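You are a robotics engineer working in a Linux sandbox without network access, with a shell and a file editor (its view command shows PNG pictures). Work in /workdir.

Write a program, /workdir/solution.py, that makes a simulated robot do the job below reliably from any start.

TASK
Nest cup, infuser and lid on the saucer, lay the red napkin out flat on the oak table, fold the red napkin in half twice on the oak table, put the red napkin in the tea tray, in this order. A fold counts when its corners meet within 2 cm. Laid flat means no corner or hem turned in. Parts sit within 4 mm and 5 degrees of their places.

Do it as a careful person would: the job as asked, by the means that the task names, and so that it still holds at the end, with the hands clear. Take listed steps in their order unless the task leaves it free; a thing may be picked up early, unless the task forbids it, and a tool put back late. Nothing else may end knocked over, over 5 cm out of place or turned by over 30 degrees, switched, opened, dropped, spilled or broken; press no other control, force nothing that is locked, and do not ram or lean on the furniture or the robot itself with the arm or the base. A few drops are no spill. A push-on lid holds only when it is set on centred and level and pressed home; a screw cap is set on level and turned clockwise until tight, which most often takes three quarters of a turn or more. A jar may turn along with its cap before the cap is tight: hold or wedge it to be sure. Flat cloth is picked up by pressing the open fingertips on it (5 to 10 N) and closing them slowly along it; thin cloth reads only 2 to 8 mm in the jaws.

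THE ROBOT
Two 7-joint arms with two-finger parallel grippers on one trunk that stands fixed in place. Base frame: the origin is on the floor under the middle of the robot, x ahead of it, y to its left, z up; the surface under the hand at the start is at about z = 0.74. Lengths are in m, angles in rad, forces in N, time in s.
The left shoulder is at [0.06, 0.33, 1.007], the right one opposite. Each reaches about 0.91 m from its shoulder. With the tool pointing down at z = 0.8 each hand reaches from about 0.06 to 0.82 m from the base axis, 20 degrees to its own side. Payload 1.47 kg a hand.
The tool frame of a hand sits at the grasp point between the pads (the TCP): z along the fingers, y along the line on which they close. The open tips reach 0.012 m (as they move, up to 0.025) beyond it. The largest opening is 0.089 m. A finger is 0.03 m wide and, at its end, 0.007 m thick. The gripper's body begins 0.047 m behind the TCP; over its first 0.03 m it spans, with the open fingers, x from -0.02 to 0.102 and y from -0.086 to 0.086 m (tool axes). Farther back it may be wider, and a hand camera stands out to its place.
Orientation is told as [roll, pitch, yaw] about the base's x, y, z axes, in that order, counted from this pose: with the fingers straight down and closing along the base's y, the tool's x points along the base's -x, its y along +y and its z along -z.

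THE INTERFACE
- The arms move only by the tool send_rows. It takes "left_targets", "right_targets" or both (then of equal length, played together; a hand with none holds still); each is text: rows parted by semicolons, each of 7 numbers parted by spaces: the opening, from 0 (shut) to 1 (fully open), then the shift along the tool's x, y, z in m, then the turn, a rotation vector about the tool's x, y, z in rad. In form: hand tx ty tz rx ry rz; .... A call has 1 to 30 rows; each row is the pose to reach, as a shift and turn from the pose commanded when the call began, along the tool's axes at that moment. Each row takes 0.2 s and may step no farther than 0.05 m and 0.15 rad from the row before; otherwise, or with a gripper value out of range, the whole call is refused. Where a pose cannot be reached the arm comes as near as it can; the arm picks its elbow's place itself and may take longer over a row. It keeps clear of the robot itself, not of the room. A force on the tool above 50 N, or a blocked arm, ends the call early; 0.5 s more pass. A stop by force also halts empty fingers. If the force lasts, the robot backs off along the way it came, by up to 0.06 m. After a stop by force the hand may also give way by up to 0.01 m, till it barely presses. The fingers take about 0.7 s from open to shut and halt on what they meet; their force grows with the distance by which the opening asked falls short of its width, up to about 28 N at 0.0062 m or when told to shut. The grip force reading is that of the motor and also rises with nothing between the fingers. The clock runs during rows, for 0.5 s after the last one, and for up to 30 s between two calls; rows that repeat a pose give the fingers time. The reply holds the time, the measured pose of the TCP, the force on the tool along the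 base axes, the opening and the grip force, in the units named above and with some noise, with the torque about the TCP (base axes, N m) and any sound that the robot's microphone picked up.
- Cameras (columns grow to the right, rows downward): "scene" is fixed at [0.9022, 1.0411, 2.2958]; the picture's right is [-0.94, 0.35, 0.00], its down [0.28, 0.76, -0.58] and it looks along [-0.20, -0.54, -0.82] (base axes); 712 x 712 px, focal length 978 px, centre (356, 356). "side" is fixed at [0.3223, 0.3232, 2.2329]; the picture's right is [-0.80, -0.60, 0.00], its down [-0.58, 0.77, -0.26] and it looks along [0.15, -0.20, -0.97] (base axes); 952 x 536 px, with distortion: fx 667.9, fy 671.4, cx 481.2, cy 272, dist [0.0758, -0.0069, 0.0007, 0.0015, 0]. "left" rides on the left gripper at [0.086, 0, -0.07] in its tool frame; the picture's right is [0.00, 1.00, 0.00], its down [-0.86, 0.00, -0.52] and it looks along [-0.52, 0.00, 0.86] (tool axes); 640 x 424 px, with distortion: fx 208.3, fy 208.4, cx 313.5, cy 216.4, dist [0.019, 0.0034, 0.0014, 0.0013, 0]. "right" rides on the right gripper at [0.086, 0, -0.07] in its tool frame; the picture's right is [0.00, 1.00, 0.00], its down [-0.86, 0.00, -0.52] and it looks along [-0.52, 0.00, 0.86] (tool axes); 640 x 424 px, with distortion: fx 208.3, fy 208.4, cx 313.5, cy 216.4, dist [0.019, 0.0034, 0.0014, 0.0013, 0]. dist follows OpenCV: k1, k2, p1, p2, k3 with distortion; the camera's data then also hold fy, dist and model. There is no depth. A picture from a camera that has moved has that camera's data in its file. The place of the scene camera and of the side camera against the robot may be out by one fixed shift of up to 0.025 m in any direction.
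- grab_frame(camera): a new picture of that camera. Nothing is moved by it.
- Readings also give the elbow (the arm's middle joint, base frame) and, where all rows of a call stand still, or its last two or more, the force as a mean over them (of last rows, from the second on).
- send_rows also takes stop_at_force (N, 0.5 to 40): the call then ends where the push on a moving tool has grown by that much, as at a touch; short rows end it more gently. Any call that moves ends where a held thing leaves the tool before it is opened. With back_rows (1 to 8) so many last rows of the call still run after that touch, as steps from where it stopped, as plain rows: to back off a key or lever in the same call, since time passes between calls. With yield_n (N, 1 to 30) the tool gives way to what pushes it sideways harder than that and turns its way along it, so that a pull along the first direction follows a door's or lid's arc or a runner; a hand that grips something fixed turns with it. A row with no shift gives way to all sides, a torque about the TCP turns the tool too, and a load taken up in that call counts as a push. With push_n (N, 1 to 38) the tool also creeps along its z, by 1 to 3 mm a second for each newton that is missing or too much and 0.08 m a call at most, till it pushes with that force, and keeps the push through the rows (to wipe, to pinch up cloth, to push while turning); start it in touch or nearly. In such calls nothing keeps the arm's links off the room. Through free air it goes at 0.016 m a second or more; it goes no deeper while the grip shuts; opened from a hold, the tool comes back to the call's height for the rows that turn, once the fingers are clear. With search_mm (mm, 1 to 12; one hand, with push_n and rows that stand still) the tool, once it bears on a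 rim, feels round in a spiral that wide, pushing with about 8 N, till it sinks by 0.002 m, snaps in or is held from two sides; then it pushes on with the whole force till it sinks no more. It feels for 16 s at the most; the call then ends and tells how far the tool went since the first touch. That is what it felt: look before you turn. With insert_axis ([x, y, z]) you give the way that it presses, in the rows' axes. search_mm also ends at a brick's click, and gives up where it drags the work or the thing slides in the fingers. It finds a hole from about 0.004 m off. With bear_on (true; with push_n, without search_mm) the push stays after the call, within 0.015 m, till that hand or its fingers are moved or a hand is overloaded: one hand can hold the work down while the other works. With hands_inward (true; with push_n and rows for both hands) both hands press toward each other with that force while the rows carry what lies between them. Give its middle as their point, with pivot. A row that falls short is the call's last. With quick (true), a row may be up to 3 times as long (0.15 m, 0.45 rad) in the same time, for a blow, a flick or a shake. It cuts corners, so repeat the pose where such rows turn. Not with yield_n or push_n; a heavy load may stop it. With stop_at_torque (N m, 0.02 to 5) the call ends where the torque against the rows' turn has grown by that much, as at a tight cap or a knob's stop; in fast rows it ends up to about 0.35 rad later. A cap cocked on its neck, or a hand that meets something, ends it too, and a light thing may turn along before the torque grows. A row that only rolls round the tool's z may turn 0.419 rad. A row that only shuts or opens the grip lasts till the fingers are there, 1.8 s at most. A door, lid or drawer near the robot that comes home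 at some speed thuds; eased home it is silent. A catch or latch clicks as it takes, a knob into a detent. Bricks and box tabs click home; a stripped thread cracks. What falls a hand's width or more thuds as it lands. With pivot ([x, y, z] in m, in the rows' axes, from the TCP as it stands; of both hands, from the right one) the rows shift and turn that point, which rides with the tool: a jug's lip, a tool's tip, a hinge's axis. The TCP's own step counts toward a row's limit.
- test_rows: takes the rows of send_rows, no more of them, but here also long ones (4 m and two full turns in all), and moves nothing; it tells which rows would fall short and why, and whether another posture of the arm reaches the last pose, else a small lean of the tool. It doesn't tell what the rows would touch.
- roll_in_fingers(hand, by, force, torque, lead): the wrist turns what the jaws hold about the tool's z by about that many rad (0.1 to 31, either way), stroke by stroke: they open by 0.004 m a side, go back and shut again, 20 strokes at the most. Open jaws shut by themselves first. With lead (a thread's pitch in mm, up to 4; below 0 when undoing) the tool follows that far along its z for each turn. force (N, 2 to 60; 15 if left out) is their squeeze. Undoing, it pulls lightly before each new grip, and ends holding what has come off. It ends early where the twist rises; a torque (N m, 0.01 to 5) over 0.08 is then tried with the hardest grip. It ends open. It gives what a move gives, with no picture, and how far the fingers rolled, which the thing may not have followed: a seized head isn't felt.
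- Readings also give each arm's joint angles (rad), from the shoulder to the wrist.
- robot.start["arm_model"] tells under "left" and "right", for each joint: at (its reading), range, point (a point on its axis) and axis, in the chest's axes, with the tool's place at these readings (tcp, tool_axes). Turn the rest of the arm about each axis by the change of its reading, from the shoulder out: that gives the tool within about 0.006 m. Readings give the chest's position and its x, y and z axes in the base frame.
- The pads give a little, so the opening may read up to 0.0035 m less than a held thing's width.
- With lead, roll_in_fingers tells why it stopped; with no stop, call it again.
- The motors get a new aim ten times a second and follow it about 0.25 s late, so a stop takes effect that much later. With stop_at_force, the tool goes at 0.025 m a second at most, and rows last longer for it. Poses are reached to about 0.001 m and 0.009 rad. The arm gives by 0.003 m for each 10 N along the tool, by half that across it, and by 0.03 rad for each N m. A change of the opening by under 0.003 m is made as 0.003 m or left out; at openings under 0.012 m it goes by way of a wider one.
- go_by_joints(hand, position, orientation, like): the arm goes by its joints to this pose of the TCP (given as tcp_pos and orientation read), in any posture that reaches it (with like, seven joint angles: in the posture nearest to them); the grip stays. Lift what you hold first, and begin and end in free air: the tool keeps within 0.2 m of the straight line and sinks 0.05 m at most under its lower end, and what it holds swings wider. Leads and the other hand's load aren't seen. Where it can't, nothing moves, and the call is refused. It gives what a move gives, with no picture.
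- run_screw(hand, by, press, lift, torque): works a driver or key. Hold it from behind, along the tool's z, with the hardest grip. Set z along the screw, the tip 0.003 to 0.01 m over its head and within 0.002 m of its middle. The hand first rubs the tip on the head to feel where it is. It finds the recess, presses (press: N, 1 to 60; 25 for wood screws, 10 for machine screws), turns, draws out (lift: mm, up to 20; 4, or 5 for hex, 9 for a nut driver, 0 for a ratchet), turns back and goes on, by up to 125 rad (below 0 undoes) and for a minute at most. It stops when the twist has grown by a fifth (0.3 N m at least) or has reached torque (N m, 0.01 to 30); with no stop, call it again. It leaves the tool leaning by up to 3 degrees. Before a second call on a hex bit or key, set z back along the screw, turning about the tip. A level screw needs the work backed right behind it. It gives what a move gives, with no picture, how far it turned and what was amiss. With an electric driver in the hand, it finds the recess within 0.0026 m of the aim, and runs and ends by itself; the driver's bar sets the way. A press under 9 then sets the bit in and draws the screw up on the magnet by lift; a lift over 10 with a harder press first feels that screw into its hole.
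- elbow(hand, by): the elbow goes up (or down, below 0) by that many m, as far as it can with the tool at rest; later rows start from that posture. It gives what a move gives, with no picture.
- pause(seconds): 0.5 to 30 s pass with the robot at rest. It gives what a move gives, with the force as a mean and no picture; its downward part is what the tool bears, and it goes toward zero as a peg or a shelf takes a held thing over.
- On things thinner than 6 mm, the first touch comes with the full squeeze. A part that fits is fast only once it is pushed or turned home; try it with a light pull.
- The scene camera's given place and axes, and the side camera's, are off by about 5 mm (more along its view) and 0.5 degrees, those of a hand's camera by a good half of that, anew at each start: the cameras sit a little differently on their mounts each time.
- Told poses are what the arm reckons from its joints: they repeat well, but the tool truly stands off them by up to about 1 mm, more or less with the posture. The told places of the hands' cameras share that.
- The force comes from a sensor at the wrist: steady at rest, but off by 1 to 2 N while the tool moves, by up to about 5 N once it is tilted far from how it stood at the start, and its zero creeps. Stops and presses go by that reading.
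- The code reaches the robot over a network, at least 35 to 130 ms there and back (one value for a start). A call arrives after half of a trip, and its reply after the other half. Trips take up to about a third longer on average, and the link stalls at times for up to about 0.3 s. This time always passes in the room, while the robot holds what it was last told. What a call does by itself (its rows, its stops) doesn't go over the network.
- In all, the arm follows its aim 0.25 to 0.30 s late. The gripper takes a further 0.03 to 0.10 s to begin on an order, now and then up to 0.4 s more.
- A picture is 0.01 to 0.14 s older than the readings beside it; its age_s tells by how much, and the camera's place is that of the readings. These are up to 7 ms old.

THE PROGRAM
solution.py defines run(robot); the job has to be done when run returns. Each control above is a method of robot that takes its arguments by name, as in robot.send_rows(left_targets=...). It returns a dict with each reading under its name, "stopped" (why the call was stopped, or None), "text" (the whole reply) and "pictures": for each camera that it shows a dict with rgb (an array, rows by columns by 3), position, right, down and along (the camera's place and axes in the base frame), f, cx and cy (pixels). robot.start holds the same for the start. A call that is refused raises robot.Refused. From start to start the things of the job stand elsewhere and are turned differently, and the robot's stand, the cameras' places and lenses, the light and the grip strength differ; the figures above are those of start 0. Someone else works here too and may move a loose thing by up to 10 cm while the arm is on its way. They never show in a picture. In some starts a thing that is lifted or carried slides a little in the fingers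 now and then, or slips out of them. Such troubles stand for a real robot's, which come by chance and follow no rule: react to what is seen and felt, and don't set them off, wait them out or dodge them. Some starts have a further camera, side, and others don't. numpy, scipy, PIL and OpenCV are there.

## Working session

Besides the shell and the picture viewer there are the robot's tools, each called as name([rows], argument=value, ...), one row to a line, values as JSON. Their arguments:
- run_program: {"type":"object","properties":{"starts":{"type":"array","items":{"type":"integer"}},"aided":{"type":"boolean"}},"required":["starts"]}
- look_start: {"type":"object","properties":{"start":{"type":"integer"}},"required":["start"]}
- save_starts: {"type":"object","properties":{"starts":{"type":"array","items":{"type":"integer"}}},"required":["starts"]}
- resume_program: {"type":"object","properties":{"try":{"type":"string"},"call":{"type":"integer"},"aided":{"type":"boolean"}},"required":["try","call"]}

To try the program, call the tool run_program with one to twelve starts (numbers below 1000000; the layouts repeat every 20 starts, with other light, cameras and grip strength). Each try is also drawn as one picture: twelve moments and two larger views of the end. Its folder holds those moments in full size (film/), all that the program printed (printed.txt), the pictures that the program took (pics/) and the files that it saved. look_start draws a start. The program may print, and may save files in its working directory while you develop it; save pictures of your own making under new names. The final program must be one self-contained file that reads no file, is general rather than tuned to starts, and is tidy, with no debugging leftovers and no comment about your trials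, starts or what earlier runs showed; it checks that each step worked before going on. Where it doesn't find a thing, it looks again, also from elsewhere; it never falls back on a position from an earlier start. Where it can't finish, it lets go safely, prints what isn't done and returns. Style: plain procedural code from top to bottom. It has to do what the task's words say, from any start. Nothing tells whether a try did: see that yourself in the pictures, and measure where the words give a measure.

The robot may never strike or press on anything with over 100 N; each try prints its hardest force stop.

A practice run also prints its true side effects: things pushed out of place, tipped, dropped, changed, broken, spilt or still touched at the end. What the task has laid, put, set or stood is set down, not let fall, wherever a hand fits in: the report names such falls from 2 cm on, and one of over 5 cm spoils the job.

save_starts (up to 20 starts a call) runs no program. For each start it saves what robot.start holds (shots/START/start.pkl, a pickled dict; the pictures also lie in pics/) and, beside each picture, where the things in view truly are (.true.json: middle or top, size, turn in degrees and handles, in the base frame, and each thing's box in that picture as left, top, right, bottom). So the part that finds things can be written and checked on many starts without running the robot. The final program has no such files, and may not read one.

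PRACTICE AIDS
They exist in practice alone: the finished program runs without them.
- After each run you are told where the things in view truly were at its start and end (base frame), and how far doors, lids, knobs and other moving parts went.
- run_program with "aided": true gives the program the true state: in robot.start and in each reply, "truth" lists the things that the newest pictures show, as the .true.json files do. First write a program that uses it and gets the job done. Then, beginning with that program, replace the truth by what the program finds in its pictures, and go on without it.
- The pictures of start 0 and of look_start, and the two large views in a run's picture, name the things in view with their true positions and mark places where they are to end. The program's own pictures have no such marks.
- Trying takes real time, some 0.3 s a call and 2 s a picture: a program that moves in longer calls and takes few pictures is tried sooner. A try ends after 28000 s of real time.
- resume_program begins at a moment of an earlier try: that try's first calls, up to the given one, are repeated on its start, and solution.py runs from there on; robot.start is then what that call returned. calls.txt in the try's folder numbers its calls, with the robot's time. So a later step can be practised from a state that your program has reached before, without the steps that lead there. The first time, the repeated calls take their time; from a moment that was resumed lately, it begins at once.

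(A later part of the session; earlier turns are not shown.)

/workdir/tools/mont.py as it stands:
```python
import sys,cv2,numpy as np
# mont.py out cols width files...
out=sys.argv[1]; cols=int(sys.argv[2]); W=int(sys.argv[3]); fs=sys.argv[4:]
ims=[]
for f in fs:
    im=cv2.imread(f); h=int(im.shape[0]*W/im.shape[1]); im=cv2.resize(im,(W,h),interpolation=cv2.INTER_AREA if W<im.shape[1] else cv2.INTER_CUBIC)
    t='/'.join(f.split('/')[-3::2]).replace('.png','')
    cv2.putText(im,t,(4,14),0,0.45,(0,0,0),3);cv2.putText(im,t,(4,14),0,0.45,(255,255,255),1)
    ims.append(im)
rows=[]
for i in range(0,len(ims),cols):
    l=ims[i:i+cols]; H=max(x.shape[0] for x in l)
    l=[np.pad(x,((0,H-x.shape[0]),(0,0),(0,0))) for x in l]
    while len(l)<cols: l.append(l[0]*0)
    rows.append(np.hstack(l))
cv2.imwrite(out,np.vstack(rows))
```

run_program(starts=[0,1,2,3,4,5,6,7,8,9,10,11], aided=true)

```text
start 0: the program ran to its end; ended at 15 s after 13 calls; force stops 0; side effects: none; picture: runs/035_start0/film.png
truly, at the start (base frame, m): green cup middle [0.584, -0.339, 0.783], turned -108.0 degrees; steel infuser middle [0.48, -0.305, 0.777], turned -108.0 degrees; green lid middle [0.563, -0.227, 0.761], turned -108.0 degrees; red napkin middle [0.708, 0.429, 0.758], its own corners [[0.748, 0.464, 0.741], [0.803, 0.397, 0.744], [0.682, 0.284, 0.741], [0.596, 0.501, 0.741]], 32% lying open; oak table top [0.674, -0.085, 0.74], turned 90.0 degrees; tea tray top [0.538, -0.303, 0.746], turned 72.0 degrees; tea tray middle [0.538, -0.303, 0.751], turned 72.0 degrees; saucer middle [0.49, -0.453, 0.752], turned -108.0 degrees
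truly, at the end (base frame, m): green cup middle [0.584, -0.339, 0.783], turned -108.0 degrees; steel infuser middle [0.48, -0.305, 0.777], turned -108.0 degrees; green lid middle [0.563, -0.227, 0.761], turned -108.0 degrees; red napkin middle [0.708, 0.429, 0.758], its own corners [[0.748, 0.464, 0.741], [0.803, 0.397, 0.744], [0.682, 0.284, 0.741], [0.596, 0.501, 0.741]], 32% lying open; oak table top [0.674, -0.085, 0.74], turned 90.0 degrees; tea tray top [0.538, -0.303, 0.746], turned 72.0 degrees; saucer middle [0.49, -0.453, 0.752], turned -108.0 degrees; tea tray middle [0.538, -0.303, 0.751], turned 72.0 degrees
jump left took 4.0 [-0.03, 0.223, 0.059, 1.438, -0.016, 1.478, 0.03] [0.1761, 0.3299, 1.281] [ 0.0003 -0.0004 -0.0001] None
jump right took 3.7 [0.169, 0.187, -0.019, 1.429, 0.003, 1.529, 0.147] [0.164, -0.313, 1.285] [ 0.0003  0.     -0.0001] None
jump right took 2.2 [-0.01, 0.216, -0.007, 2.033, 0.002, 0.895, -0.016] [0.1741, -0.332, 1.2821] [ 0.      0.0002 -0.0002] None
green cup [('green cup', [0.584, -0.339, 0.783]), ('steel infuser', [0.48, -0.305, 0.777]), ('green lid', [0.563, -0.227, 0.761]), ('red napkin', [0.708, 0.429, 0.758]), ('tea tray', [0.538, -0.303, 0.751]), ('saucer', [0.49, -0.453, 0.752])]
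jump right took 1.6 [0.035, -0.084, 0.028, 2.436, 0.002, 0.791, 0.063] [0.087, -0.3281, 1.3029] [-0.0002 -0.0001  0.    ] None
steel infuser [('green cup', [0.584, -0.339, 0.783]), ('steel infuser', [0.48, -0.305, 0.777]), ('green lid', [0.563, -0.227, 0.761]), ('red napkin', [0.708, 0.429, 0.758]), ('tea tray', [0.538, -0.303, 0.751]), ('saucer', [0.49, -0.453, 0.752])]
jump right took 1.3 [0.195, 0.202, 0.016, 2.084, -0.005, 0.86, 0.216] [0.1679, -0.3079, 1.2831] [ 0.0005 -0.0001 -0.0005] None
green lid [('green cup', [0.584, -0.339, 0.783]), ('steel infuser', [0.48, -0.305, 0.777]), ('green lid', [0.563, -0.227, 0.761]), ('red napkin', [0.708, 0.429, 0.758]), ('tea tray', [0.538, -0.303, 0.751]), ('saucer', [0.49, -0.453, 0.752])]
jump right took 1.7 [-0.094, 0.002, -0.197, 2.34, 0.0, 0.803, -0.288] [0.11, -0.3451, 1.3] [-0.0003 -0.0003 -0.0001] None
saucer [('green cup', [0.584, -0.339, 0.783]), ('steel infuser', [0.48, -0.305, 0.777]), ('green lid', [0.563, -0.227, 0.761]), ('red napkin', [0.708, 0.429, 0.758]), ('saucer', [0.49, -0.453, 0.752]), ('tea tray', [0.538, -0.303, 0.751])]

start 1: the program ran to its end; ended at 14 s after 13 calls; force stops 0; side effects: none; picture: runs/035_start1/film.png
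truly, at the start (base frame, m): green cup middle [0.543, -0.315, 0.783], turned 24.0 degrees; steel infuser middle [0.588, -0.416, 0.777], turned 24.0 degrees; green lid middle [0.474, -0.406, 0.761], turned 24.0 degrees; red napkin middle [0.694, 0.325, 0.758], its own corners [[0.73, 0.369, 0.74], [0.781, 0.297, 0.741], [0.674, 0.232, 0.742], [0.607, 0.413, 0.741]], 33% lying open; oak table top [0.674, -0.185, 0.74], turned 90.0 degrees; tea tray top [0.547, -0.374, 0.746], turned -156.0 degrees; tea tray middle [0.547, -0.374, 0.751], turned -156.0 degrees; saucer middle [0.692, -0.31, 0.752], turned 24.0 degrees
truly, at the end (base frame, m): green cup middle [0.487, -0.335, 0.783], turned 32.0 degrees; steel infuser middle [0.588, -0.416, 0.777], turned 24.0 degrees; green lid middle [0.474, -0.406, 0.761], turned 24.0 degrees; red napkin middle [0.694, 0.325, 0.758], its own corners [[0.73, 0.369, 0.74], [0.781, 0.297, 0.741], [0.674, 0.232, 0.742], [0.607, 0.413, 0.741]], 33% lying open; oak table top [0.674, -0.185, 0.74], turned 90.0 degrees; tea tray top [0.547, -0.374, 0.746], turned -156.0 degrees; saucer middle [0.692, -0.31, 0.752], turned 24.0 degrees; tea tray middle [0.547, -0.374, 0.751], turned -156.0 degrees
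jump left took 3.7 [0.026, 0.222, -0.01, 1.443, 0.003, 1.475, 0.017] [0.1751, 0.3269, 1.2811] [-0.0001  0.0002 -0.0001] None
jump right took 3.7 [0.126, 0.182, 0.033, 1.438, -0.007, 1.522, 0.157] [0.1639, -0.3151, 1.2861] [ 0.0003  0.0009 -0.0004] None
jump right took 2.0 [0.049, 0.089, -0.017, 2.201, 0.002, 0.852, 0.03] [0.1382, -0.3271, 1.2939] [ 0.0002 -0.0005  0.0004] None
green cup [('green cup', [0.495, -0.332, 0.783]), ('steel infuser', [0.588, -0.416, 0.777]), ('green lid', [0.474, -0.406, 0.761]), ('red napkin', [0.694, 0.325, 0.758]), ('tea tray', [0.547, -0.374, 0.751]), ('saucer', [0.692, -0.31, 0.752])]
jump right took 1.4 [0.086, 0.274, -0.271, 1.998, 0.094, 0.883, -0.232] [0.1889, -0.3329, 1.2751] [ 0.0001 -0.0005 -0.0001] None
steel infuser [('green cup', [0.487, -0.335, 0.783]), ('steel infuser', [0.588, -0.416, 0.777]), ('green lid', [0.474, -0.406, 0.761]), ('red napkin', [0.694, 0.325, 0.758]), ('tea tray', [0.547, -0.374, 0.751]), ('saucer', [0.692, -0.31, 0.752])]
jump right took 1.5 [-0.065, -0.086, -0.124, 2.44, -0.017, 0.784, -0.176] [0.086, -0.338, 1.3031] [ 0.      0.0003 -0.0003] None
green lid [('green cup', [0.487, -0.335, 0.783]), ('steel infuser', [0.588, -0.416, 0.777]), ('green lid', [0.474, -0.406, 0.761]), ('red napkin', [0.694, 0.325, 0.758]), ('tea tray', [0.547, -0.374, 0.751]), ('saucer', [0.692, -0.31, 0.752])]
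jump right took 1.9 [0.056, 0.569, -0.028, 1.541, 0.014, 1.03, 0.026] [0.2621, -0.3199, 1.2249] [-0.0002  0.0003 -0.0007] None
saucer [('green cup', [0.487, -0.335, 0.783]), ('steel infuser', [0.588, -0.416, 0.777]), ('green lid', [0.474, -0.406, 0.761]), ('red napkin', [0.694, 0.325, 0.758]), ('saucer', [0.692, -0.31, 0.752]), ('tea tray', [0.547, -0.374, 0.751])]

start 2: the program crashed; ended at 13 s after 11 calls; force stops 0; side effects: none; picture: runs/035_start2/film.png
truly, at the start (base frame, m): green cup middle [0.485, -0.415, 0.783], turned -157.0 degrees; steel infuser middle [0.441, -0.314, 0.777], turned -157.0 degrees; green lid middle [0.555, -0.325, 0.761], turned -157.0 degrees; red napkin middle [0.663, 0.242, 0.758], its own corners [[0.692, 0.284, 0.741], [0.76, 0.246, 0.742], [0.719, 0.116, 0.741], [0.548, 0.272, 0.745]], 32% lying open; oak table top [0.624, -0.235, 0.74], turned 90.0 degrees; tea tray top [0.481, -0.357, 0.746], turned 23.0 degrees; tea tray middle [0.481, -0.357, 0.751], turned 23.0 degrees; saucer middle [0.336, -0.42, 0.752], turned -157.0 degrees
truly, at the end (base frame, m): green cup middle [0.485, -0.415, 0.783], turned -157.0 degrees; steel infuser middle [0.441, -0.314, 0.777], turned -157.0 degrees; green lid middle [0.555, -0.325, 0.761], turned -157.0 degrees; red napkin middle [0.663, 0.242, 0.758], its own corners [[0.692, 0.284, 0.741], [0.76, 0.246, 0.742], [0.719, 0.116, 0.741], [0.548, 0.272, 0.745]], 32% lying open; oak table top [0.624, -0.235, 0.74], turned 90.0 degrees; tea tray top [0.481, -0.357, 0.746], turned 23.0 degrees; tea tray middle [0.481, -0.357, 0.751], turned 23.0 degrees; saucer middle [0.336, -0.42, 0.752], turned -157.0 degrees
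jump left took 3.6 [0.079, 0.223, -0.072, 1.442, 0.016, 1.478, 0.009] [0.1761, 0.325, 1.281] [-0.0002  0.0001 -0.0003] None
jump right took 3.7 [0.213, 0.176, -0.068, 1.445, 0.01, 1.517, 0.145] [0.1611, -0.312, 1.286] [-0.0001  0.0001  0.0002] None
jump right took 2.5 [0.017, -0.065, -0.222, 2.381, -0.016, 0.826, -0.194] [0.0921, -0.3409, 1.303] [-0.0002  0.0003 -0.0002] None
green cup [('green cup', [0.485, -0.415, 0.783]), ('steel infuser', [0.441, -0.314, 0.777]), ('green lid', [0.555, -0.325, 0.761]), ('red napkin', [0.663, 0.242, 0.758]), ('tea tray', [0.481, -0.357, 0.751]), ('saucer', [0.336, -0.42, 0.752])]
jump right took 1.2 [0.049, -0.218, -0.003, 2.573, -0.003, 0.787, 0.045] [0.048, -0.3309, 1.3039] [-0.0005  0.0001  0.0005] None
steel infuser [('green cup', [0.485, -0.415, 0.783]), ('steel infuser', [0.441, -0.314, 0.777]), ('green lid', [0.555, -0.325, 0.761]), ('red napkin', [0.663, 0.242, 0.758]), ('tea tray', [0.481, -0.357, 0.751]), ('saucer', [0.336, -0.42, 0.752])]
jump right took 1.6 [0.031, 0.143, -0.023, 2.164, 0.007, 0.838, 0.003] [0.1539, -0.3279, 1.289] [ 0.     -0.0002  0.    ] None
green lid [('green cup', [0.485, -0.415, 0.783]), ('steel infuser', [0.441, -0.314, 0.777]), ('green lid', [0.555, -0.325, 0.761]), ('red napkin', [0.663, 0.242, 0.758]), ('tea tray', [0.481, -0.357, 0.751]), ('saucer', [0.336, -0.42, 0.752])]
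Traceback (most recent call last):
  File "solution.py", line 236, in run
    c = T[nm]['centre']
        ~^^^^
KeyError: 'saucer'

start 3: the program ran to its end; ended at 14 s after 13 calls; force stops 0; side effects: none; picture: runs/035_start3/film.png
truly, at the start (base frame, m): green cup middle [0.513, -0.147, 0.783], turned -96.0 degrees; steel infuser middle [0.403, -0.136, 0.777], turned -96.0 degrees; green lid middle [0.468, -0.042, 0.761], turned -96.0 degrees; red napkin middle [0.632, 0.459, 0.754], its own corners [[0.668, 0.498, 0.74], [0.729, 0.443, 0.741], [0.614, 0.32, 0.741], [0.503, 0.517, 0.741]], 37% lying open; oak table top [0.674, -0.035, 0.74], turned 90.0 degrees; tea tray top [0.46, -0.122, 0.746], turned 84.0 degrees; tea tray middle [0.46, -0.122, 0.751], turned 84.0 degrees; saucer middle [0.444, -0.279, 0.752], turned -96.0 degrees
truly, at the end (base frame, m): green cup middle [0.513, -0.147, 0.783], turned -96.0 degrees; steel infuser middle [0.403, -0.136, 0.777], turned -96.0 degrees; green lid middle [0.468, -0.042, 0.761], turned -96.0 degrees; red napkin middle [0.632, 0.459, 0.754], its own corners [[0.668, 0.498, 0.74], [0.729, 0.443, 0.741], [0.614, 0.32, 0.741], [0.503, 0.517, 0.741]], 37% lying open; oak table top [0.674, -0.035, 0.74], turned 90.0 degrees; tea tray top [0.46, -0.122, 0.746], turned 84.0 degrees; saucer middle [0.444, -0.279, 0.752], turned -96.0 degrees; tea tray middle [0.46, -0.122, 0.751], turned 84.0 degrees
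jump left took 3.5 [0.007, 0.225, 0.014, 1.436, -0.007, 1.48, 0.021] [0.1769, 0.3278, 1.281] [0.0007 0.0001 0.0001] None
jump right took 3.9 [0.237, 0.182, -0.098, 1.436, 0.019, 1.525, 0.138] [0.163, -0.3111, 1.2859] [-0.0003 -0.0003  0.0002] None
jump right took 2.0 [0.38, 0.112, 0.019, 2.171, -0.002, 0.859, 0.398] [0.1391, -0.297, 1.2919] [ 0.0002  0.0003 -0.0002] None
green cup [('green cup', [0.513, -0.147, 0.783]), ('steel infuser', [0.403, -0.136, 0.777]), ('green lid', [0.468, -0.042, 0.761]), ('red napkin', [0.632, 0.459, 0.754]), ('tea tray', [0.46, -0.122, 0.751]), ('saucer', [0.444, -0.279, 0.752])]
jump right took 1.5 [0.447, -0.166, 0.094, 2.522, 0.023, 0.784, 0.52] [0.0611, -0.3237, 1.305] [-0.0004 -0.0001 -0.0003] None
steel infuser [('green cup', [0.513, -0.147, 0.783]), ('steel infuser', [0.403, -0.136, 0.777]), ('green lid', [0.468, -0.042, 0.761]), ('red napkin', [0.632, 0.459, 0.754]), ('tea tray', [0.46, -0.122, 0.751]), ('saucer', [0.444, -0.279, 0.752])]
jump right took 1.3 [0.613, 0.169, 0.026, 2.131, -0.003, 0.845, 0.637] [0.1419, -0.2709, 1.2871] [ 0.      0.0001 -0.0002] None
green lid [('green cup', [0.513, -0.147, 0.783]), ('steel infuser', [0.403, -0.136, 0.777]), ('green lid', [0.468, -0.042, 0.761]), ('red napkin', [0.632, 0.459, 0.754]), ('tea tray', [0.46, -0.122, 0.751]), ('saucer', [0.444, -0.279, 0.752])]
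jump right took 1.6 [0.143, -0.195, -0.005, 2.552, 0.002, 0.785, 0.134] [0.0551, -0.3312, 1.3053] [-0.0004 -0.0001  0.0003] None
saucer [('green cup', [0.513, -0.147, 0.783]), ('steel infuser', [0.403, -0.136, 0.777]), ('green lid', [0.468, -0.042, 0.761]), ('red napkin', [0.632, 0.459, 0.754]), ('saucer', [0.444, -0.279, 0.752]), ('tea tray', [0.46, -0.122, 0.751])]

start 4: the program ran to its end; ended at 15 s after 13 calls; force stops 0; side effects: none; picture: runs/035_start4/film.png
truly, at the start (base frame, m): green cup middle [0.538, -0.135, 0.783], turned 17.0 degrees; steel infuser middle [0.571, -0.24, 0.777], turned 17.0 degrees; green lid middle [0.459, -0.218, 0.761], turned 17.0 degrees; red napkin middle [0.672, 0.414, 0.755], its own corners [[0.716, 0.432, 0.742], [0.757, 0.375, 0.741], [0.666, 0.261, 0.741], [0.569, 0.518, 0.741]], 36% lying open; oak table top [0.674, -0.085, 0.74], turned 90.0 degrees; tea tray top [0.535, -0.194, 0.746], turned -163.0 degrees; tea tray middle [0.535, -0.194, 0.751], turned -163.0 degrees; saucer middle [0.686, -0.146, 0.752], turned 17.0 degrees
truly, at the end (base frame, m): green cup middle [0.538, -0.135, 0.783], turned 17.0 degrees; steel infuser middle [0.571, -0.24, 0.777], turned 17.0 degrees; green lid middle [0.459, -0.218, 0.761], turned 17.0 degrees; red napkin middle [0.672, 0.414, 0.755], its own corners [[0.716, 0.432, 0.742], [0.757, 0.375, 0.741], [0.666, 0.261, 0.741], [0.569, 0.518, 0.741]], 36% lying open; oak table top [0.674, -0.085, 0.74], turned 90.0 degrees; tea tray top [0.535, -0.194, 0.746], turned -163.0 degrees; saucer middle [0.686, -0.146, 0.752], turned 17.0 degrees; tea tray middle [0.535, -0.194, 0.751], turned -163.0 degrees
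jump left took 3.8 [0.068, 0.223, -0.059, 1.44, 0.014, 1.478, 0.012] [0.1758, 0.3251, 1.281] [0.0002 0.0006 0.0004] None
jump right took 3.7 [0.143, 0.182, 0.01, 1.436, -0.005, 1.524, 0.154] [0.164, -0.314, 1.2858] [ 0.0003 -0.0004  0.0001] None
jump right took 1.7 [0.403, 0.194, 0.0, 2.066, -0.002, 0.881, 0.401] [0.1589, -0.2879, 1.2841] [-0.0002  0.     -0.0005] None
green cup [('green cup', [0.538, -0.135, 0.783]), ('steel infuser', [0.571, -0.24, 0.777]), ('green lid', [0.459, -0.218, 0.761]), ('red napkin', [0.672, 0.414, 0.755]), ('tea tray', [0.535, -0.194, 0.751]), ('saucer', [0.686, -0.146, 0.752])]
jump right took 2.0 [0.183, 0.213, -0.002, 2.073, 0.0, 0.855, 0.18] [0.1709, -0.309, 1.282] [-0.0006  0.0006 -0.0003] None
steel infuser [('green cup', [0.538, -0.135, 0.783]), ('steel infuser', [0.571, -0.24, 0.777]), ('green lid', [0.459, -0.218, 0.761]), ('red napkin', [0.672, 0.414, 0.755]), ('tea tray', [0.535, -0.194, 0.751]), ('saucer', [0.686, -0.146, 0.752])]
jump right took 1.4 [0.239, -0.103, 0.049, 2.459, 0.007, 0.784, 0.283] [0.08, -0.3219, 1.3039] [-0.0002  0.0007 -0.0002] None
green lid [('green cup', [0.538, -0.135, 0.783]), ('steel infuser', [0.571, -0.24, 0.777]), ('green lid', [0.459, -0.218, 0.761]), ('red napkin', [0.672, 0.414, 0.755]), ('tea tray', [0.535, -0.194, 0.751]), ('saucer', [0.686, -0.146, 0.752])]
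jump right took 2.8 [0.288, 0.648, 0.007, 1.412, -0.005, 1.082, 0.295] [0.2691, -0.2669, 1.209] [0.0003 0.     0.0002] None
saucer [('green cup', [0.538, -0.135, 0.783]), ('steel infuser', [0.571, -0.24, 0.777]), ('green lid', [0.459, -0.218, 0.761]), ('red napkin', [0.672, 0.414, 0.755]), ('saucer', [0.686, -0.146, 0.752]), ('tea tray', [0.535, -0.194, 0.751])]

start 5: the program crashed; ended at 13 s after 11 calls; force stops 0; side effects: none; picture: runs/035_start5/film.png
truly, at the start (base frame, m): green cup middle [0.491, -0.447, 0.783], turned -112.0 degrees; steel infuser middle [0.388, -0.406, 0.777], turned -112.0 degrees; green lid middle [0.476, -0.334, 0.761], turned -112.0 degrees; red napkin middle [0.604, 0.284, 0.757], its own corners [[0.628, 0.335, 0.741], [0.709, 0.296, 0.741], [0.653, 0.18, 0.741], [0.504, 0.36, 0.741]], 31% lying open; oak table top [0.624, -0.185, 0.74], turned 90.0 degrees; tea tray top [0.447, -0.408, 0.746], turned 68.0 degrees; tea tray middle [0.447, -0.408, 0.751], turned 68.0 degrees; saucer middle [0.389, -0.555, 0.752], turned -112.0 degrees
truly, at the end (base frame, m): green cup middle [0.491, -0.447, 0.783], turned -112.0 degrees; steel infuser middle [0.388, -0.406, 0.777], turned -112.0 degrees; green lid middle [0.476, -0.334, 0.761], turned -112.0 degrees; red napkin middle [0.604, 0.284, 0.757], its own corners [[0.628, 0.335, 0.741], [0.709, 0.296, 0.741], [0.653, 0.18, 0.741], [0.504, 0.36, 0.741]], 31% lying open; oak table top [0.624, -0.185, 0.74], turned 90.0 degrees; tea tray top [0.447, -0.408, 0.746], turned 68.0 degrees; tea tray middle [0.447, -0.408, 0.751], turned 68.0 degrees; saucer middle [0.389, -0.555, 0.752], turned -112.0 degrees
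jump left took 3.7 [0.084, 0.222, -0.079, 1.443, 0.021, 1.477, 0.003] [0.1751, 0.3249, 1.2811] [-0.0001  0.0001  0.0001] None
jump right took 3.7 [0.112, 0.18, 0.047, 1.438, -0.007, 1.525, 0.157] [0.1629, -0.3158, 1.2861] [-0.0006  0.      0.0002] None
jump right took 1.9 [-0.131, -0.019, -0.147, 2.33, -0.002, 0.831, -0.276] [0.1049, -0.344, 1.3009] [ 0.     -0.0007  0.    ] None
green cup [('green cup', [0.491, -0.447, 0.783]), ('steel infuser', [0.388, -0.406, 0.777]), ('green lid', [0.476, -0.334, 0.761]), ('red napkin', [0.604, 0.284, 0.757]), ('tea tray', [0.447, -0.408, 0.751]), ('saucer', [0.389, -0.555, 0.752])]
jump right took 2.0 [0.723, -0.635, -0.965, 2.679, -0.639, 0.963, 0.258] [-0.0239, -0.461, 1.2609] [ 0.      0.0008 -0.0004] None
steel infuser [('green cup', [0.491, -0.447, 0.783]), ('steel infuser', [0.388, -0.406, 0.777]), ('green lid', [0.476, -0.334, 0.761]), ('red napkin', [0.604, 0.284, 0.757]), ('tea tray', [0.447, -0.408, 0.751]), ('saucer', [0.389, -0.555, 0.752])]
jump right took 1.9 [-0.01, -0.103, 0.0, 2.457, -0.002, 0.784, -0.01] [0.0819, -0.3299, 1.304] [ 0.     -0.0003  0.0004] None
green lid [('green cup', [0.491, -0.447, 0.783]), ('steel infuser', [0.388, -0.406, 0.777]), ('green lid', [0.476, -0.334, 0.761]), ('red napkin', [0.604, 0.284, 0.757]), ('tea tray', [0.447, -0.408, 0.751]), ('saucer', [0.389, -0.555, 0.752])]
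Traceback (most recent call last):
  File "solution.py", line 236, in run
    c = T[nm]['centre']
        ~^^^^
KeyError: 'saucer'

start 6: the program ran to its end; ended at 18 s after 14 calls; force stops 0; side effects: none; picture: runs/035_start6/film.png
truly, at the start (base frame, m): green cup middle [0.469, -0.238, 0.783], turned -180.0 degrees; steel infuser middle [0.469, -0.128, 0.777], turned -180.0 degrees; green lid middle [0.569, -0.182, 0.761], turned -180.0 degrees; red napkin middle [0.615, 0.418, 0.755], its own corners [[0.656, 0.47, 0.741], [0.716, 0.398, 0.743], [0.647, 0.308, 0.741], [0.493, 0.501, 0.741]], 33% lying open; oak table top [0.624, -0.035, 0.74], turned 90.0 degrees; tea tray top [0.489, -0.183, 0.746], turned 0.0 degrees
truly, at the end (base frame, m): green cup middle [0.516, -0.264, 0.783], turned -179.0 degrees; steel infuser middle [0.469, -0.128, 0.777], turned -179.0 degrees; green lid middle [0.569, -0.182, 0.761], turned -179.0 degrees; red napkin middle [0.615, 0.418, 0.755], its own corners [[0.656, 0.47, 0.741], [0.716, 0.398, 0.743], [0.647, 0.308, 0.741], [0.493, 0.501, 0.741]], 33% lying open; oak table top [0.624, -0.035, 0.74], turned 90.0 degrees; tea tray top [0.489, -0.183, 0.746], turned 1.0 degrees; saucer middle [0.331, -0.184, 0.752], turned -179.0 degrees; tea tray middle [0.489, -0.183, 0.751], turned 1.0 degrees
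jump left took 3.9 [0.045, 0.223, -0.031, 1.44, 0.005, 1.478, 0.016] [0.1761, 0.3259, 1.2809] [-0.0003  0.0001 -0.0002] None
jump right took 4.0 [0.065, 0.183, 0.101, 1.436, -0.019, 1.524, 0.164] [0.164, -0.3179, 1.286] [0.0005 0.     0.0004] None
jump right took 2.4 [0.099, -0.11, 0.133, 2.431, 0.017, 0.819, 0.218] [0.0791, -0.3209, 1.304] [0.0001 0.0001 0.0004] None
green cup [('green cup', [0.516, -0.264, 0.783]), ('steel infuser', [0.469, -0.128, 0.777]), ('green lid', [0.569, -0.182, 0.761]), ('red napkin', [0.615, 0.418, 0.755]), ('tea tray', [0.489, -0.183, 0.751]), ('saucer', [0.331, -0.184, 0.752])]
jump right took 1.5 [0.216, 0.033, 0.265, 2.304, -0.016, 0.808, 0.49] [0.1161, -0.3039, 1.298] [0.0001 0.0004 0.0007] None
steel infuser [('green cup', [0.516, -0.264, 0.783]), ('steel infuser', [0.469, -0.128, 0.777]), ('green lid', [0.569, -0.182, 0.761]), ('red napkin', [0.615, 0.418, 0.755]), ('tea tray', [0.489, -0.183, 0.751]), ('saucer', [0.331, -0.184, 0.752])]
jump right took 1.9 [0.468, 0.255, -0.183, 2.019, 0.061, 0.876, 0.25] [0.1749, -0.283, 1.278] [ 0.0001 -0.0005 -0.0001] None
green lid [('green cup', [0.516, -0.264, 0.783]), ('steel infuser', [0.469, -0.128, 0.777]), ('green lid', [0.569, -0.182, 0.761]), ('red napkin', [0.615, 0.418, 0.755]), ('tea tray', [0.489, -0.183, 0.751]), ('saucer', [0.331, -0.184, 0.752])]
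jump right took 2.1 [-0.309, -0.709, 0.859, 2.763, 0.627, 0.99, 0.037] [-0.085, -0.2418, 1.252] [-0.0001 -0.0004  0.0001] None
saucer [('green cup', [0.516, -0.264, 0.783]), ('steel infuser', [0.469, -0.128, 0.777]), ('green lid', [0.569, -0.182, 0.761]), ('red napkin', [0.615, 0.418, 0.755]), ('saucer', [0.331, -0.184, 0.752]), ('tea tray', [0.489, -0.183, 0.751])]

start 7: the program ran to its end; ended at 17 s after 14 calls; force stops 0; side effects: none; picture: runs/035_start7/film.png
truly, at the start (base frame, m): green cup middle [0.436, -0.163, 0.783], turned 116.0 degrees; steel infuser middle [0.535, -0.115, 0.777], turned 116.0 degrees; green lid middle [0.529, -0.229, 0.761], turned 116.0 degrees; red napkin middle [0.588, 0.434, 0.76], its own corners [[0.614, 0.461, 0.741], [0.67, 0.45, 0.776], [0.641, 0.376, 0.747], [0.487, 0.445, 0.741]], 24% lying open; oak table top [0.624, -0.085, 0.74], turned 90.0 degrees; tea tray top [0.494, -0.157, 0.746], turned -64.0 degrees; saucer middle [0.425, -0.014, 0.752], turned 116.0 degrees
truly, at the end (base frame, m): green cup middle [0.449, -0.23, 0.783], turned 116.0 degrees; steel infuser middle [0.535, -0.115, 0.777], turned 116.0 degrees; green lid middle [0.529, -0.229, 0.761], turned 116.0 degrees; red napkin middle [0.588, 0.434, 0.76], its own corners [[0.614, 0.461, 0.741], [0.67, 0.45, 0.776], [0.641, 0.376, 0.747], [0.487, 0.445, 0.741]], 24% lying open; oak table top [0.624, -0.085, 0.74], turned 90.0 degrees; tea tray top [0.494, -0.157, 0.746], turned -64.0 degrees; saucer middle [0.425, -0.014, 0.752], turned 116.0 degrees; tea tray middle [0.494, -0.157, 0.751], turned -64.0 degrees
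jump left took 3.6 [0.077, 0.223, -0.068, 1.442, 0.014, 1.477, 0.01] [0.1759, 0.3251, 1.2812] [ 0.0002 -0.0001 -0.0003] None
jump right took 3.9 [0.065, 0.182, 0.103, 1.436, -0.021, 1.524, 0.164] [0.1639, -0.318, 1.286] [0.0001 0.0002 0.0007] None
jump right took 2.0 [0.414, -0.129, 0.028, 2.452, 0.0, 0.819, 0.44] [0.0731, -0.3231, 1.3041] [-0.0003  0.0001 -0.0003] None
green cup [('green cup', [0.439, -0.178, 0.783]), ('steel infuser', [0.535, -0.115, 0.777]), ('green lid', [0.529, -0.229, 0.761]), ('red napkin', [0.588, 0.434, 0.76]), ('tea tray', [0.494, -0.157, 0.751]), ('saucer', [0.425, -0.014, 0.752])]
jump right took 1.3 [0.408, 0.229, 0.035, 2.049, -0.012, 0.869, 0.45] [0.167, -0.2819, 1.281] [0.0002 0.     0.0001] None
steel infuser [('green cup', [0.449, -0.23, 0.783]), ('steel infuser', [0.535, -0.115, 0.777]), ('green lid', [0.529, -0.229, 0.761]), ('red napkin', [0.588, 0.434, 0.76]), ('tea tray', [0.494, -0.157, 0.751]), ('saucer', [0.425, -0.014, 0.752])]
jump right took 1.9 [0.271, 0.099, -0.047, 2.22, 0.003, 0.822, 0.222] [0.1389, -0.3109, 1.2932] [ 0.0008  0.0006 -0.0001] None
green lid [('green cup', [0.449, -0.23, 0.783]), ('steel infuser', [0.535, -0.115, 0.777]), ('green lid', [0.529, -0.229, 0.761]), ('red napkin', [0.588, 0.434, 0.76]), ('tea tray', [0.494, -0.157, 0.751]), ('saucer', [0.425, -0.014, 0.752])]
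jump right took 2.2 [0.773, 0.122, -0.033, 2.19, 0.003, 0.831, 0.738] [0.1238, -0.2701, 1.2909] [ 0.0008 -0.0002  0.0001] None
saucer [('green cup', [0.449, -0.23, 0.783]), ('steel infuser', [0.535, -0.115, 0.777]), ('green lid', [0.529, -0.229, 0.761]), ('red napkin', [0.588, 0.434, 0.76]), ('saucer', [0.425, -0.014, 0.752]), ('tea tray', [0.494, -0.157, 0.751])]

start 8: the program ran to its end; ended at 14 s after 13 calls; force stops 0; side effects: none; picture: runs/035_start8/film.png
truly, at the start (base frame, m): green cup middle [0.488, -0.128, 0.783], turned -96.0 degrees; steel infuser middle [0.378, -0.118, 0.777], turned -96.0 degrees; green lid middle [0.443, -0.023, 0.761], turned -96.0 degrees; red napkin middle [0.667, 0.375, 0.757], its own corners [[0.696, 0.405, 0.741], [0.755, 0.36, 0.741], [0.702, 0.241, 0.741], [0.548, 0.425, 0.741]], 31% lying open; oak table top [0.674, -0.085, 0.74], turned 90.0 degrees; tea tray top [0.435, -0.103, 0.746], turned 84.0 degrees; tea tray middle [0.435, -0.103, 0.751], turned 84.0 degrees; saucer middle [0.42, -0.26, 0.752], turned -96.0 degrees
truly, at the end (base frame, m): green cup middle [0.517, -0.033, 0.783], turned -97.0 degrees; steel infuser middle [0.378, -0.118, 0.777], turned -95.0 degrees; green lid middle [0.443, -0.023, 0.761], turned -95.0 degrees; red napkin middle [0.667, 0.375, 0.757], its own corners [[0.696, 0.405, 0.741], [0.755, 0.36, 0.741], [0.702, 0.241, 0.741], [0.548, 0.425, 0.741]], 31% lying open; oak table top [0.674, -0.085, 0.74], turned 90.0 degrees; tea tray top [0.435, -0.103, 0.746], turned 85.0 degrees; saucer middle [0.42, -0.26, 0.752], turned -95.0 degrees; tea tray middle [0.435, -0.103, 0.751], turned 85.0 degrees
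jump left took 3.5 [0.038, 0.223, -0.024, 1.442, 0.007, 1.478, 0.019] [0.1759, 0.3271, 1.2811] [ 0.      0.0001 -0.0005] None
jump right took 3.8 [0.204, 0.178, -0.061, 1.442, 0.012, 1.522, 0.147] [0.1621, -0.312, 1.2858] [-0.0003 -0.0002  0.0001] None
jump right took 1.9 [0.379, 0.065, 0.082, 2.232, -0.009, 0.845, 0.466] [0.1251, -0.3, 1.296] [ 0.0001  0.0001 -0.0001] None
green cup [('green cup', [0.493, -0.111, 0.783]), ('steel infuser', [0.378, -0.118, 0.777]), ('green lid', [0.443, -0.023, 0.761]), ('red napkin', [0.667, 0.375, 0.757]), ('tea tray', [0.435, -0.103, 0.751]), ('saucer', [0.42, -0.26, 0.752])]
jump right took 1.3 [0.548, -0.206, 0.072, 2.562, 0.019, 0.782, 0.604] [0.0508, -0.3309, 1.305] [-0.0008  0.      0.0002] None
steel infuser [('green cup', [0.517, -0.033, 0.783]), ('steel infuser', [0.378, -0.118, 0.777]), ('green lid', [0.443, -0.023, 0.761]), ('red napkin', [0.667, 0.375, 0.757]), ('tea tray', [0.435, -0.103, 0.751]), ('saucer', [0.42, -0.26, 0.752])]
jump right took 1.3 [0.689, 0.147, 0.012, 2.162, -0.002, 0.836, 0.703] [0.1329, -0.269, 1.289] [ 0.0006 -0.0001 -0.0009] None
green lid [('green cup', [0.517, -0.033, 0.783]), ('steel infuser', [0.378, -0.118, 0.777]), ('green lid', [0.443, -0.023, 0.761]), ('red napkin', [0.667, 0.375, 0.757]), ('tea tray', [0.435, -0.103, 0.751]), ('saucer', [0.42, -0.26, 0.752])]
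jump right took 2.1 [0.199, -0.265, 0.007, 2.616, 0.003, 0.789, 0.202] [0.0342, -0.335, 1.304] [0.0008 0.001  0.0008] None
saucer [('green cup', [0.517, -0.033, 0.783]), ('steel infuser', [0.378, -0.118, 0.777]), ('green lid', [0.443, -0.023, 0.761]), ('red napkin', [0.667, 0.375, 0.757]), ('saucer', [0.42, -0.26, 0.752]), ('tea tray', [0.435, -0.103, 0.751])]

start 9: the program ran to its end; ended at 16 s after 13 calls; force stops 0; side effects: none; picture: runs/035_start9/film.png
truly, at the start (base frame, m): green cup middle [0.391, -0.37, 0.783], turned 107.0 degrees; steel infuser middle [0.496, -0.338, 0.777], turned 107.0 degrees; green lid middle [0.473, -0.449, 0.761], turned 107.0 degrees; red napkin middle [0.591, 0.357, 0.758], its own corners [[0.626, 0.384, 0.741], [0.653, 0.373, 0.761], [0.639, 0.243, 0.741], [0.491, 0.353, 0.741]], 29% lying open; oak table top [0.624, -0.135, 0.74], turned 90.0 degrees; tea tray top [0.449, -0.373, 0.746], turned -73.0 degrees; saucer middle [0.403, -0.222, 0.752], turned 107.0 degrees; tea tray middle [0.449, -0.373, 0.751], turned -73.0 degrees
truly, at the end (base frame, m): green cup middle [0.391, -0.37, 0.783], turned 107.0 degrees; steel infuser middle [0.496, -0.338, 0.777], turned 107.0 degrees; green lid middle [0.473, -0.449, 0.761], turned 107.0 degrees; red napkin middle [0.591, 0.357, 0.758], its own corners [[0.626, 0.384, 0.741], [0.653, 0.373, 0.761], [0.639, 0.243, 0.741], [0.491, 0.353, 0.741]], 29% lying open; oak table top [0.624, -0.135, 0.74], turned 90.0 degrees; tea tray top [0.449, -0.373, 0.746], turned -73.0 degrees; saucer middle [0.403, -0.222, 0.752], turned 107.0 degrees; tea tray middle [0.449, -0.373, 0.751], turned -73.0 degrees
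jump left took 3.8 [0.026, 0.223, -0.012, 1.438, 0.007, 1.478, 0.012] [0.176, 0.3281, 1.281] [0.0004 0.0004 0.0002] None
jump right took 3.7 [0.164, 0.182, -0.012, 1.438, 0.0, 1.524, 0.154] [0.1631, -0.3139, 1.2861] [ 0.0002 -0.0003 -0.0004] None
jump right took 2.5 [-1.038, -0.651, 0.904, 2.681, 0.606, 0.99, -0.607] [0.0188, -0.178, 1.26] [-0.0005 -0.0001 -0.0004] None
green cup [('green cup', [0.391, -0.37, 0.783]), ('steel infuser', [0.496, -0.338, 0.777]), ('green lid', [0.473, -0.449, 0.761]), ('red napkin', [0.591, 0.357, 0.758]), ('tea tray', [0.449, -0.373, 0.751]), ('saucer', [0.403, -0.222, 0.752])]
jump right took 2.0 [-0.086, -0.035, 0.066, 2.381, 0.0, 0.799, -0.019] [0.1021, -0.3301, 1.3019] [ 0.0003 -0.0001  0.    ] None
steel infuser [('green cup', [0.391, -0.37, 0.783]), ('steel infuser', [0.496, -0.338, 0.777]), ('green lid', [0.473, -0.449, 0.761]), ('red napkin', [0.591, 0.357, 0.758]), ('tea tray', [0.449, -0.373, 0.751]), ('saucer', [0.403, -0.222, 0.752])]
jump right took 1.9 [-0.215, -0.052, -0.077, 2.402, -0.009, 0.794, -0.284] [0.0951, -0.3421, 1.3019] [0.0006 0.0008 0.0001] None
green lid [('green cup', [0.391, -0.37, 0.783]), ('steel infuser', [0.496, -0.338, 0.777]), ('green lid', [0.473, -0.449, 0.761]), ('red napkin', [0.591, 0.357, 0.758]), ('tea tray', [0.449, -0.373, 0.751]), ('saucer', [0.403, -0.222, 0.752])]
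jump right took 2.4 [0.305, -0.288, 0.014, 2.639, 0.007, 0.792, 0.316] [0.029, -0.3389, 1.303] [ 0.0003 -0.0008  0.0001] None
saucer [('green cup', [0.391, -0.37, 0.783]), ('steel infuser', [0.496, -0.338, 0.777]), ('green lid', [0.473, -0.449, 0.761]), ('red napkin', [0.591, 0.357, 0.758]), ('saucer', [0.403, -0.222, 0.752]), ('tea tray', [0.449, -0.373, 0.751])]

start 10: the program ran to its end; ended at 16 s after 13 calls; force stops 0; side effects: none; picture: runs/035_start10/film.png
truly, at the start (base frame, m): green cup middle [0.55, -0.225, 0.783], turned 9.0 degrees; steel infuser middle [0.567, -0.333, 0.777], turned 9.0 degrees; green lid middle [0.46, -0.295, 0.761], turned 9.0 degrees; red napkin middle [0.658, 0.286, 0.76], its own corners [[0.709, 0.285, 0.741], [0.733, 0.219, 0.741], [0.632, 0.209, 0.741], [0.619, 0.426, 0.741]], 28% lying open; oak table top [0.674, -0.185, 0.74], turned 90.0 degrees; tea tray top [0.539, -0.282, 0.746], turned -171.0 degrees; tea tray middle [0.539, -0.282, 0.751], turned -171.0 degrees; saucer middle [0.695, -0.257, 0.752], turned 9.0 degrees
truly, at the end (base frame, m): green cup middle [0.55, -0.225, 0.783], turned 9.0 degrees; steel infuser middle [0.567, -0.333, 0.777], turned 9.0 degrees; green lid middle [0.46, -0.295, 0.761], turned 9.0 degrees; red napkin middle [0.658, 0.286, 0.76], its own corners [[0.709, 0.285, 0.741], [0.733, 0.219, 0.741], [0.632, 0.209, 0.741], [0.619, 0.426, 0.741]], 28% lying open; oak table top [0.674, -0.185, 0.74], turned 90.0 degrees; tea tray top [0.539, -0.282, 0.746], turned -171.0 degrees; saucer middle [0.695, -0.257, 0.752], turned 9.0 degrees; tea tray middle [0.539, -0.282, 0.751], turned -171.0 degrees
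jump left took 3.8 [0.047, 0.227, -0.035, 1.436, 0.007, 1.482, 0.012] [0.1769, 0.326, 1.2811] [ 0.      0.0001 -0.0004] None
jump right took 3.9 [0.154, 0.176, -0.002, 1.443, 0.0, 1.518, 0.15] [0.1621, -0.3141, 1.286] [ 0.     -0.0006 -0.0003] None
jump right took 1.7 [0.192, 0.145, 0.03, 2.129, -0.007, 0.869, 0.223] [0.152, -0.311, 1.2891] [-0.0003 -0.0001 -0.0001] None
green cup [('green cup', [0.55, -0.225, 0.783]), ('steel infuser', [0.567, -0.333, 0.777]), ('green lid', [0.46, -0.295, 0.761]), ('red napkin', [0.658, 0.286, 0.76]), ('tea tray', [0.539, -0.282, 0.751]), ('saucer', [0.695, -0.257, 0.752])]
jump right took 1.9 [0.054, 0.178, -0.059, 2.121, 0.014, 0.845, -0.014] [0.1631, -0.3272, 1.2862] [ 0.      0.0015 -0.0004] None
steel infuser [('green cup', [0.55, -0.225, 0.783]), ('steel infuser', [0.567, -0.333, 0.777]), ('green lid', [0.46, -0.295, 0.761]), ('red napkin', [0.658, 0.286, 0.76]), ('tea tray', [0.539, -0.282, 0.751]), ('saucer', [0.695, -0.257, 0.752])]
jump right took 2.1 [0.106, -0.147, -0.014, 2.503, -0.003, 0.785, 0.093] [0.0691, -0.33, 1.3049] [ 0.0004 -0.0001  0.    ] None
green lid [('green cup', [0.55, -0.225, 0.783]), ('steel infuser', [0.567, -0.333, 0.777]), ('green lid', [0.46, -0.295, 0.761]), ('red napkin', [0.658, 0.286, 0.76]), ('tea tray', [0.539, -0.282, 0.751]), ('saucer', [0.695, -0.257, 0.752])]
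jump right took 2.7 [0.119, 0.597, 0.0, 1.494, 0.0, 1.052, 0.117] [0.2669, -0.305, 1.2201] [0.0002 0.0001 0.0004] None
saucer [('green cup', [0.55, -0.225, 0.783]), ('steel infuser', [0.567, -0.333, 0.777]), ('green lid', [0.46, -0.295, 0.761]), ('red napkin', [0.658, 0.286, 0.76]), ('saucer', [0.695, -0.257, 0.752]), ('tea tray', [0.539, -0.282, 0.751])]

start 11: the program ran to its end; ended at 16 s after 13 calls; force stops 0; side effects: none; picture: runs/035_start11/film.png
truly, at the start (base frame, m): green cup middle [0.474, -0.355, 0.783], turned 179.0 degrees; steel infuser middle [0.476, -0.245, 0.777], turned 179.0 degrees; green lid middle [0.575, -0.303, 0.761], turned 179.0 degrees; red napkin middle [0.557, 0.316, 0.759], its own corners [[0.583, 0.366, 0.741], [0.653, 0.298, 0.741], [0.577, 0.169, 0.741], [0.444, 0.367, 0.743]], 31% lying open; oak table top [0.624, -0.185, 0.74], turned 90.0 degrees; tea tray top [0.495, -0.301, 0.746], turned -1.0 degrees; tea tray middle [0.495, -0.301, 0.751], turned -1.0 degrees; saucer middle [0.337, -0.297, 0.752], turned 179.0 degrees
truly, at the end (base frame, m): green cup middle [0.474, -0.355, 0.783], turned 179.0 degrees; steel infuser middle [0.476, -0.245, 0.777], turned 179.0 degrees; green lid middle [0.575, -0.303, 0.761], turned 179.0 degrees; red napkin middle [0.557, 0.316, 0.759], its own corners [[0.583, 0.366, 0.741], [0.653, 0.298, 0.741], [0.577, 0.169, 0.741], [0.444, 0.367, 0.743]], 31% lying open; oak table top [0.624, -0.185, 0.74], turned 90.0 degrees; tea tray top [0.495, -0.301, 0.746], turned -1.0 degrees; saucer middle [0.337, -0.297, 0.752], turned 179.0 degrees; tea tray middle [0.495, -0.301, 0.751], turned -1.0 degrees
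jump left took 3.6 [0.052, 0.227, -0.04, 1.436, 0.01, 1.48, 0.01] [0.177, 0.326, 1.281] [ 0.0005  0.0003 -0.0006] None
jump right took 4.1 [0.154, 0.182, -0.002, 1.438, 0.002, 1.524, 0.154] [0.1631, -0.3139, 1.2859] [ 0.      0.0003 -0.0005] None
jump right took 2.3 [0.035, -0.124, -0.099, 2.447, -0.014, 0.819, -0.052] [0.0759, -0.335, 1.3039] [-0.0001  0.0002 -0.0002] None
green cup [('green cup', [0.474, -0.355, 0.783]), ('steel infuser', [0.476, -0.245, 0.777]), ('green lid', [0.575, -0.303, 0.761]), ('red napkin', [0.557, 0.316, 0.759]), ('tea tray', [0.495, -0.301, 0.751]), ('saucer', [0.337, -0.297, 0.752])]
jump right took 2.1 [0.155, -0.072, 0.051, 2.424, 0.009, 0.789, 0.202] [0.0911, -0.3219, 1.303] [ 0.0003 -0.0014 -0.0001] None
steel infuser [('green cup', [0.474, -0.355, 0.783]), ('steel infuser', [0.476, -0.245, 0.777]), ('green lid', [0.575, -0.303, 0.761]), ('red napkin', [0.557, 0.316, 0.759]), ('tea tray', [0.495, -0.301, 0.751]), ('saucer', [0.337, -0.297, 0.752])]
jump right took 2.1 [0.073, 0.202, -0.019, 2.086, 0.009, 0.853, 0.047] [0.1703, -0.3229, 1.2829] [-0.0005  0.0001 -0.0003] None
green lid [('green cup', [0.474, -0.355, 0.783]), ('steel infuser', [0.476, -0.245, 0.777]), ('green lid', [0.575, -0.303, 0.761]), ('red napkin', [0.557, 0.316, 0.759]), ('tea tray', [0.495, -0.301, 0.751]), ('saucer', [0.337, -0.297, 0.752])]
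jump right took 2.1 [0.878, -0.841, -0.782, 2.852, -0.646, 1.063, 0.642] [-0.0351, -0.502, 1.2299] [-0.0007  0.0004  0.0003] None
saucer [('green cup', [0.474, -0.355, 0.783]), ('steel infuser', [0.476, -0.245, 0.777]), ('green lid', [0.575, -0.303, 0.761]), ('red napkin', [0.557, 0.316, 0.759]), ('saucer', [0.337, -0.297, 0.752]), ('tea tray', [0.495, -0.301, 0.751])]
```

```bash
cd /workdir; ls -l --time-style=full-iso runs | tail -13; ls runs/035_start0 runs/035_start0/pics
```

```text
drwxr-xr-x 4 agent agent 4096 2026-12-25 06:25:48.668440600 +0000 034_start0
drwxr-xr-x 4 agent agent 4096 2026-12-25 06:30:06.536450025 +0000 035_start0
drwxr-xr-x 4 agent agent 4096 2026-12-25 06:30:30.548450903 +0000 035_start1
drwxr-xr-x 4 agent agent 4096 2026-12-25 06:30:28.968450845 +0000 035_start10
drwxr-xr-x 4 agent agent 4096 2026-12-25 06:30:30.332450895 +0000 035_start11
drwxr-xr-x 4 agent agent 4096 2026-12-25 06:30:04.452449949 +0000 035_start2
drwxr-xr-x 4 agent agent 4096 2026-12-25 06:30:07.240450051 +0000 035_start3
drwxr-xr-x 4 agent agent 4096 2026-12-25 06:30:08.180450085 +0000 035_start4
drwxr-xr-x 4 agent agent 4096 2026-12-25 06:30:26.612450759 +0000 035_start5
drwxr-xr-x 4 agent agent 4096 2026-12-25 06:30:10.292450162 +0000 035_start6
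drwxr-xr-x 4 agent agent 4096 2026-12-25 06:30:10.260450161 +0000 035_start7
drwxr-xr-x 4 agent agent 4096 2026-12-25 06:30:29.880450878 +0000 035_start8
drwxr-xr-x 4 agent agent 4096 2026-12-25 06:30:30.952450918 +0000 035_start9
runs/035_start0:
calls.txt
film
film.png
pics
printed.txt
solution.py
truth.json

runs/035_start0/pics:
000_left.json
000_left.png
000_right.json
000_right.png
000_scene.json
000_scene.png
000_side.json
000_side.png
004_left.json
004_left.png
005_right.json
005_right.png
006_scene.json
006_scene.png
008_right.json
008_right.png
010_right.json
010_right.png
012_right.json
012_right.png
015_right.json
015_right.png
```

```bash
cd /workdir && D=runs/035_start0/pics; python3 tools/mont.py view/m.png 3 600 $D/004_left.png $D/005_right.png $D/008_right.png $D/010_right.png $D/012_right.png $D/015_right.png
```

```text
(no output)
```

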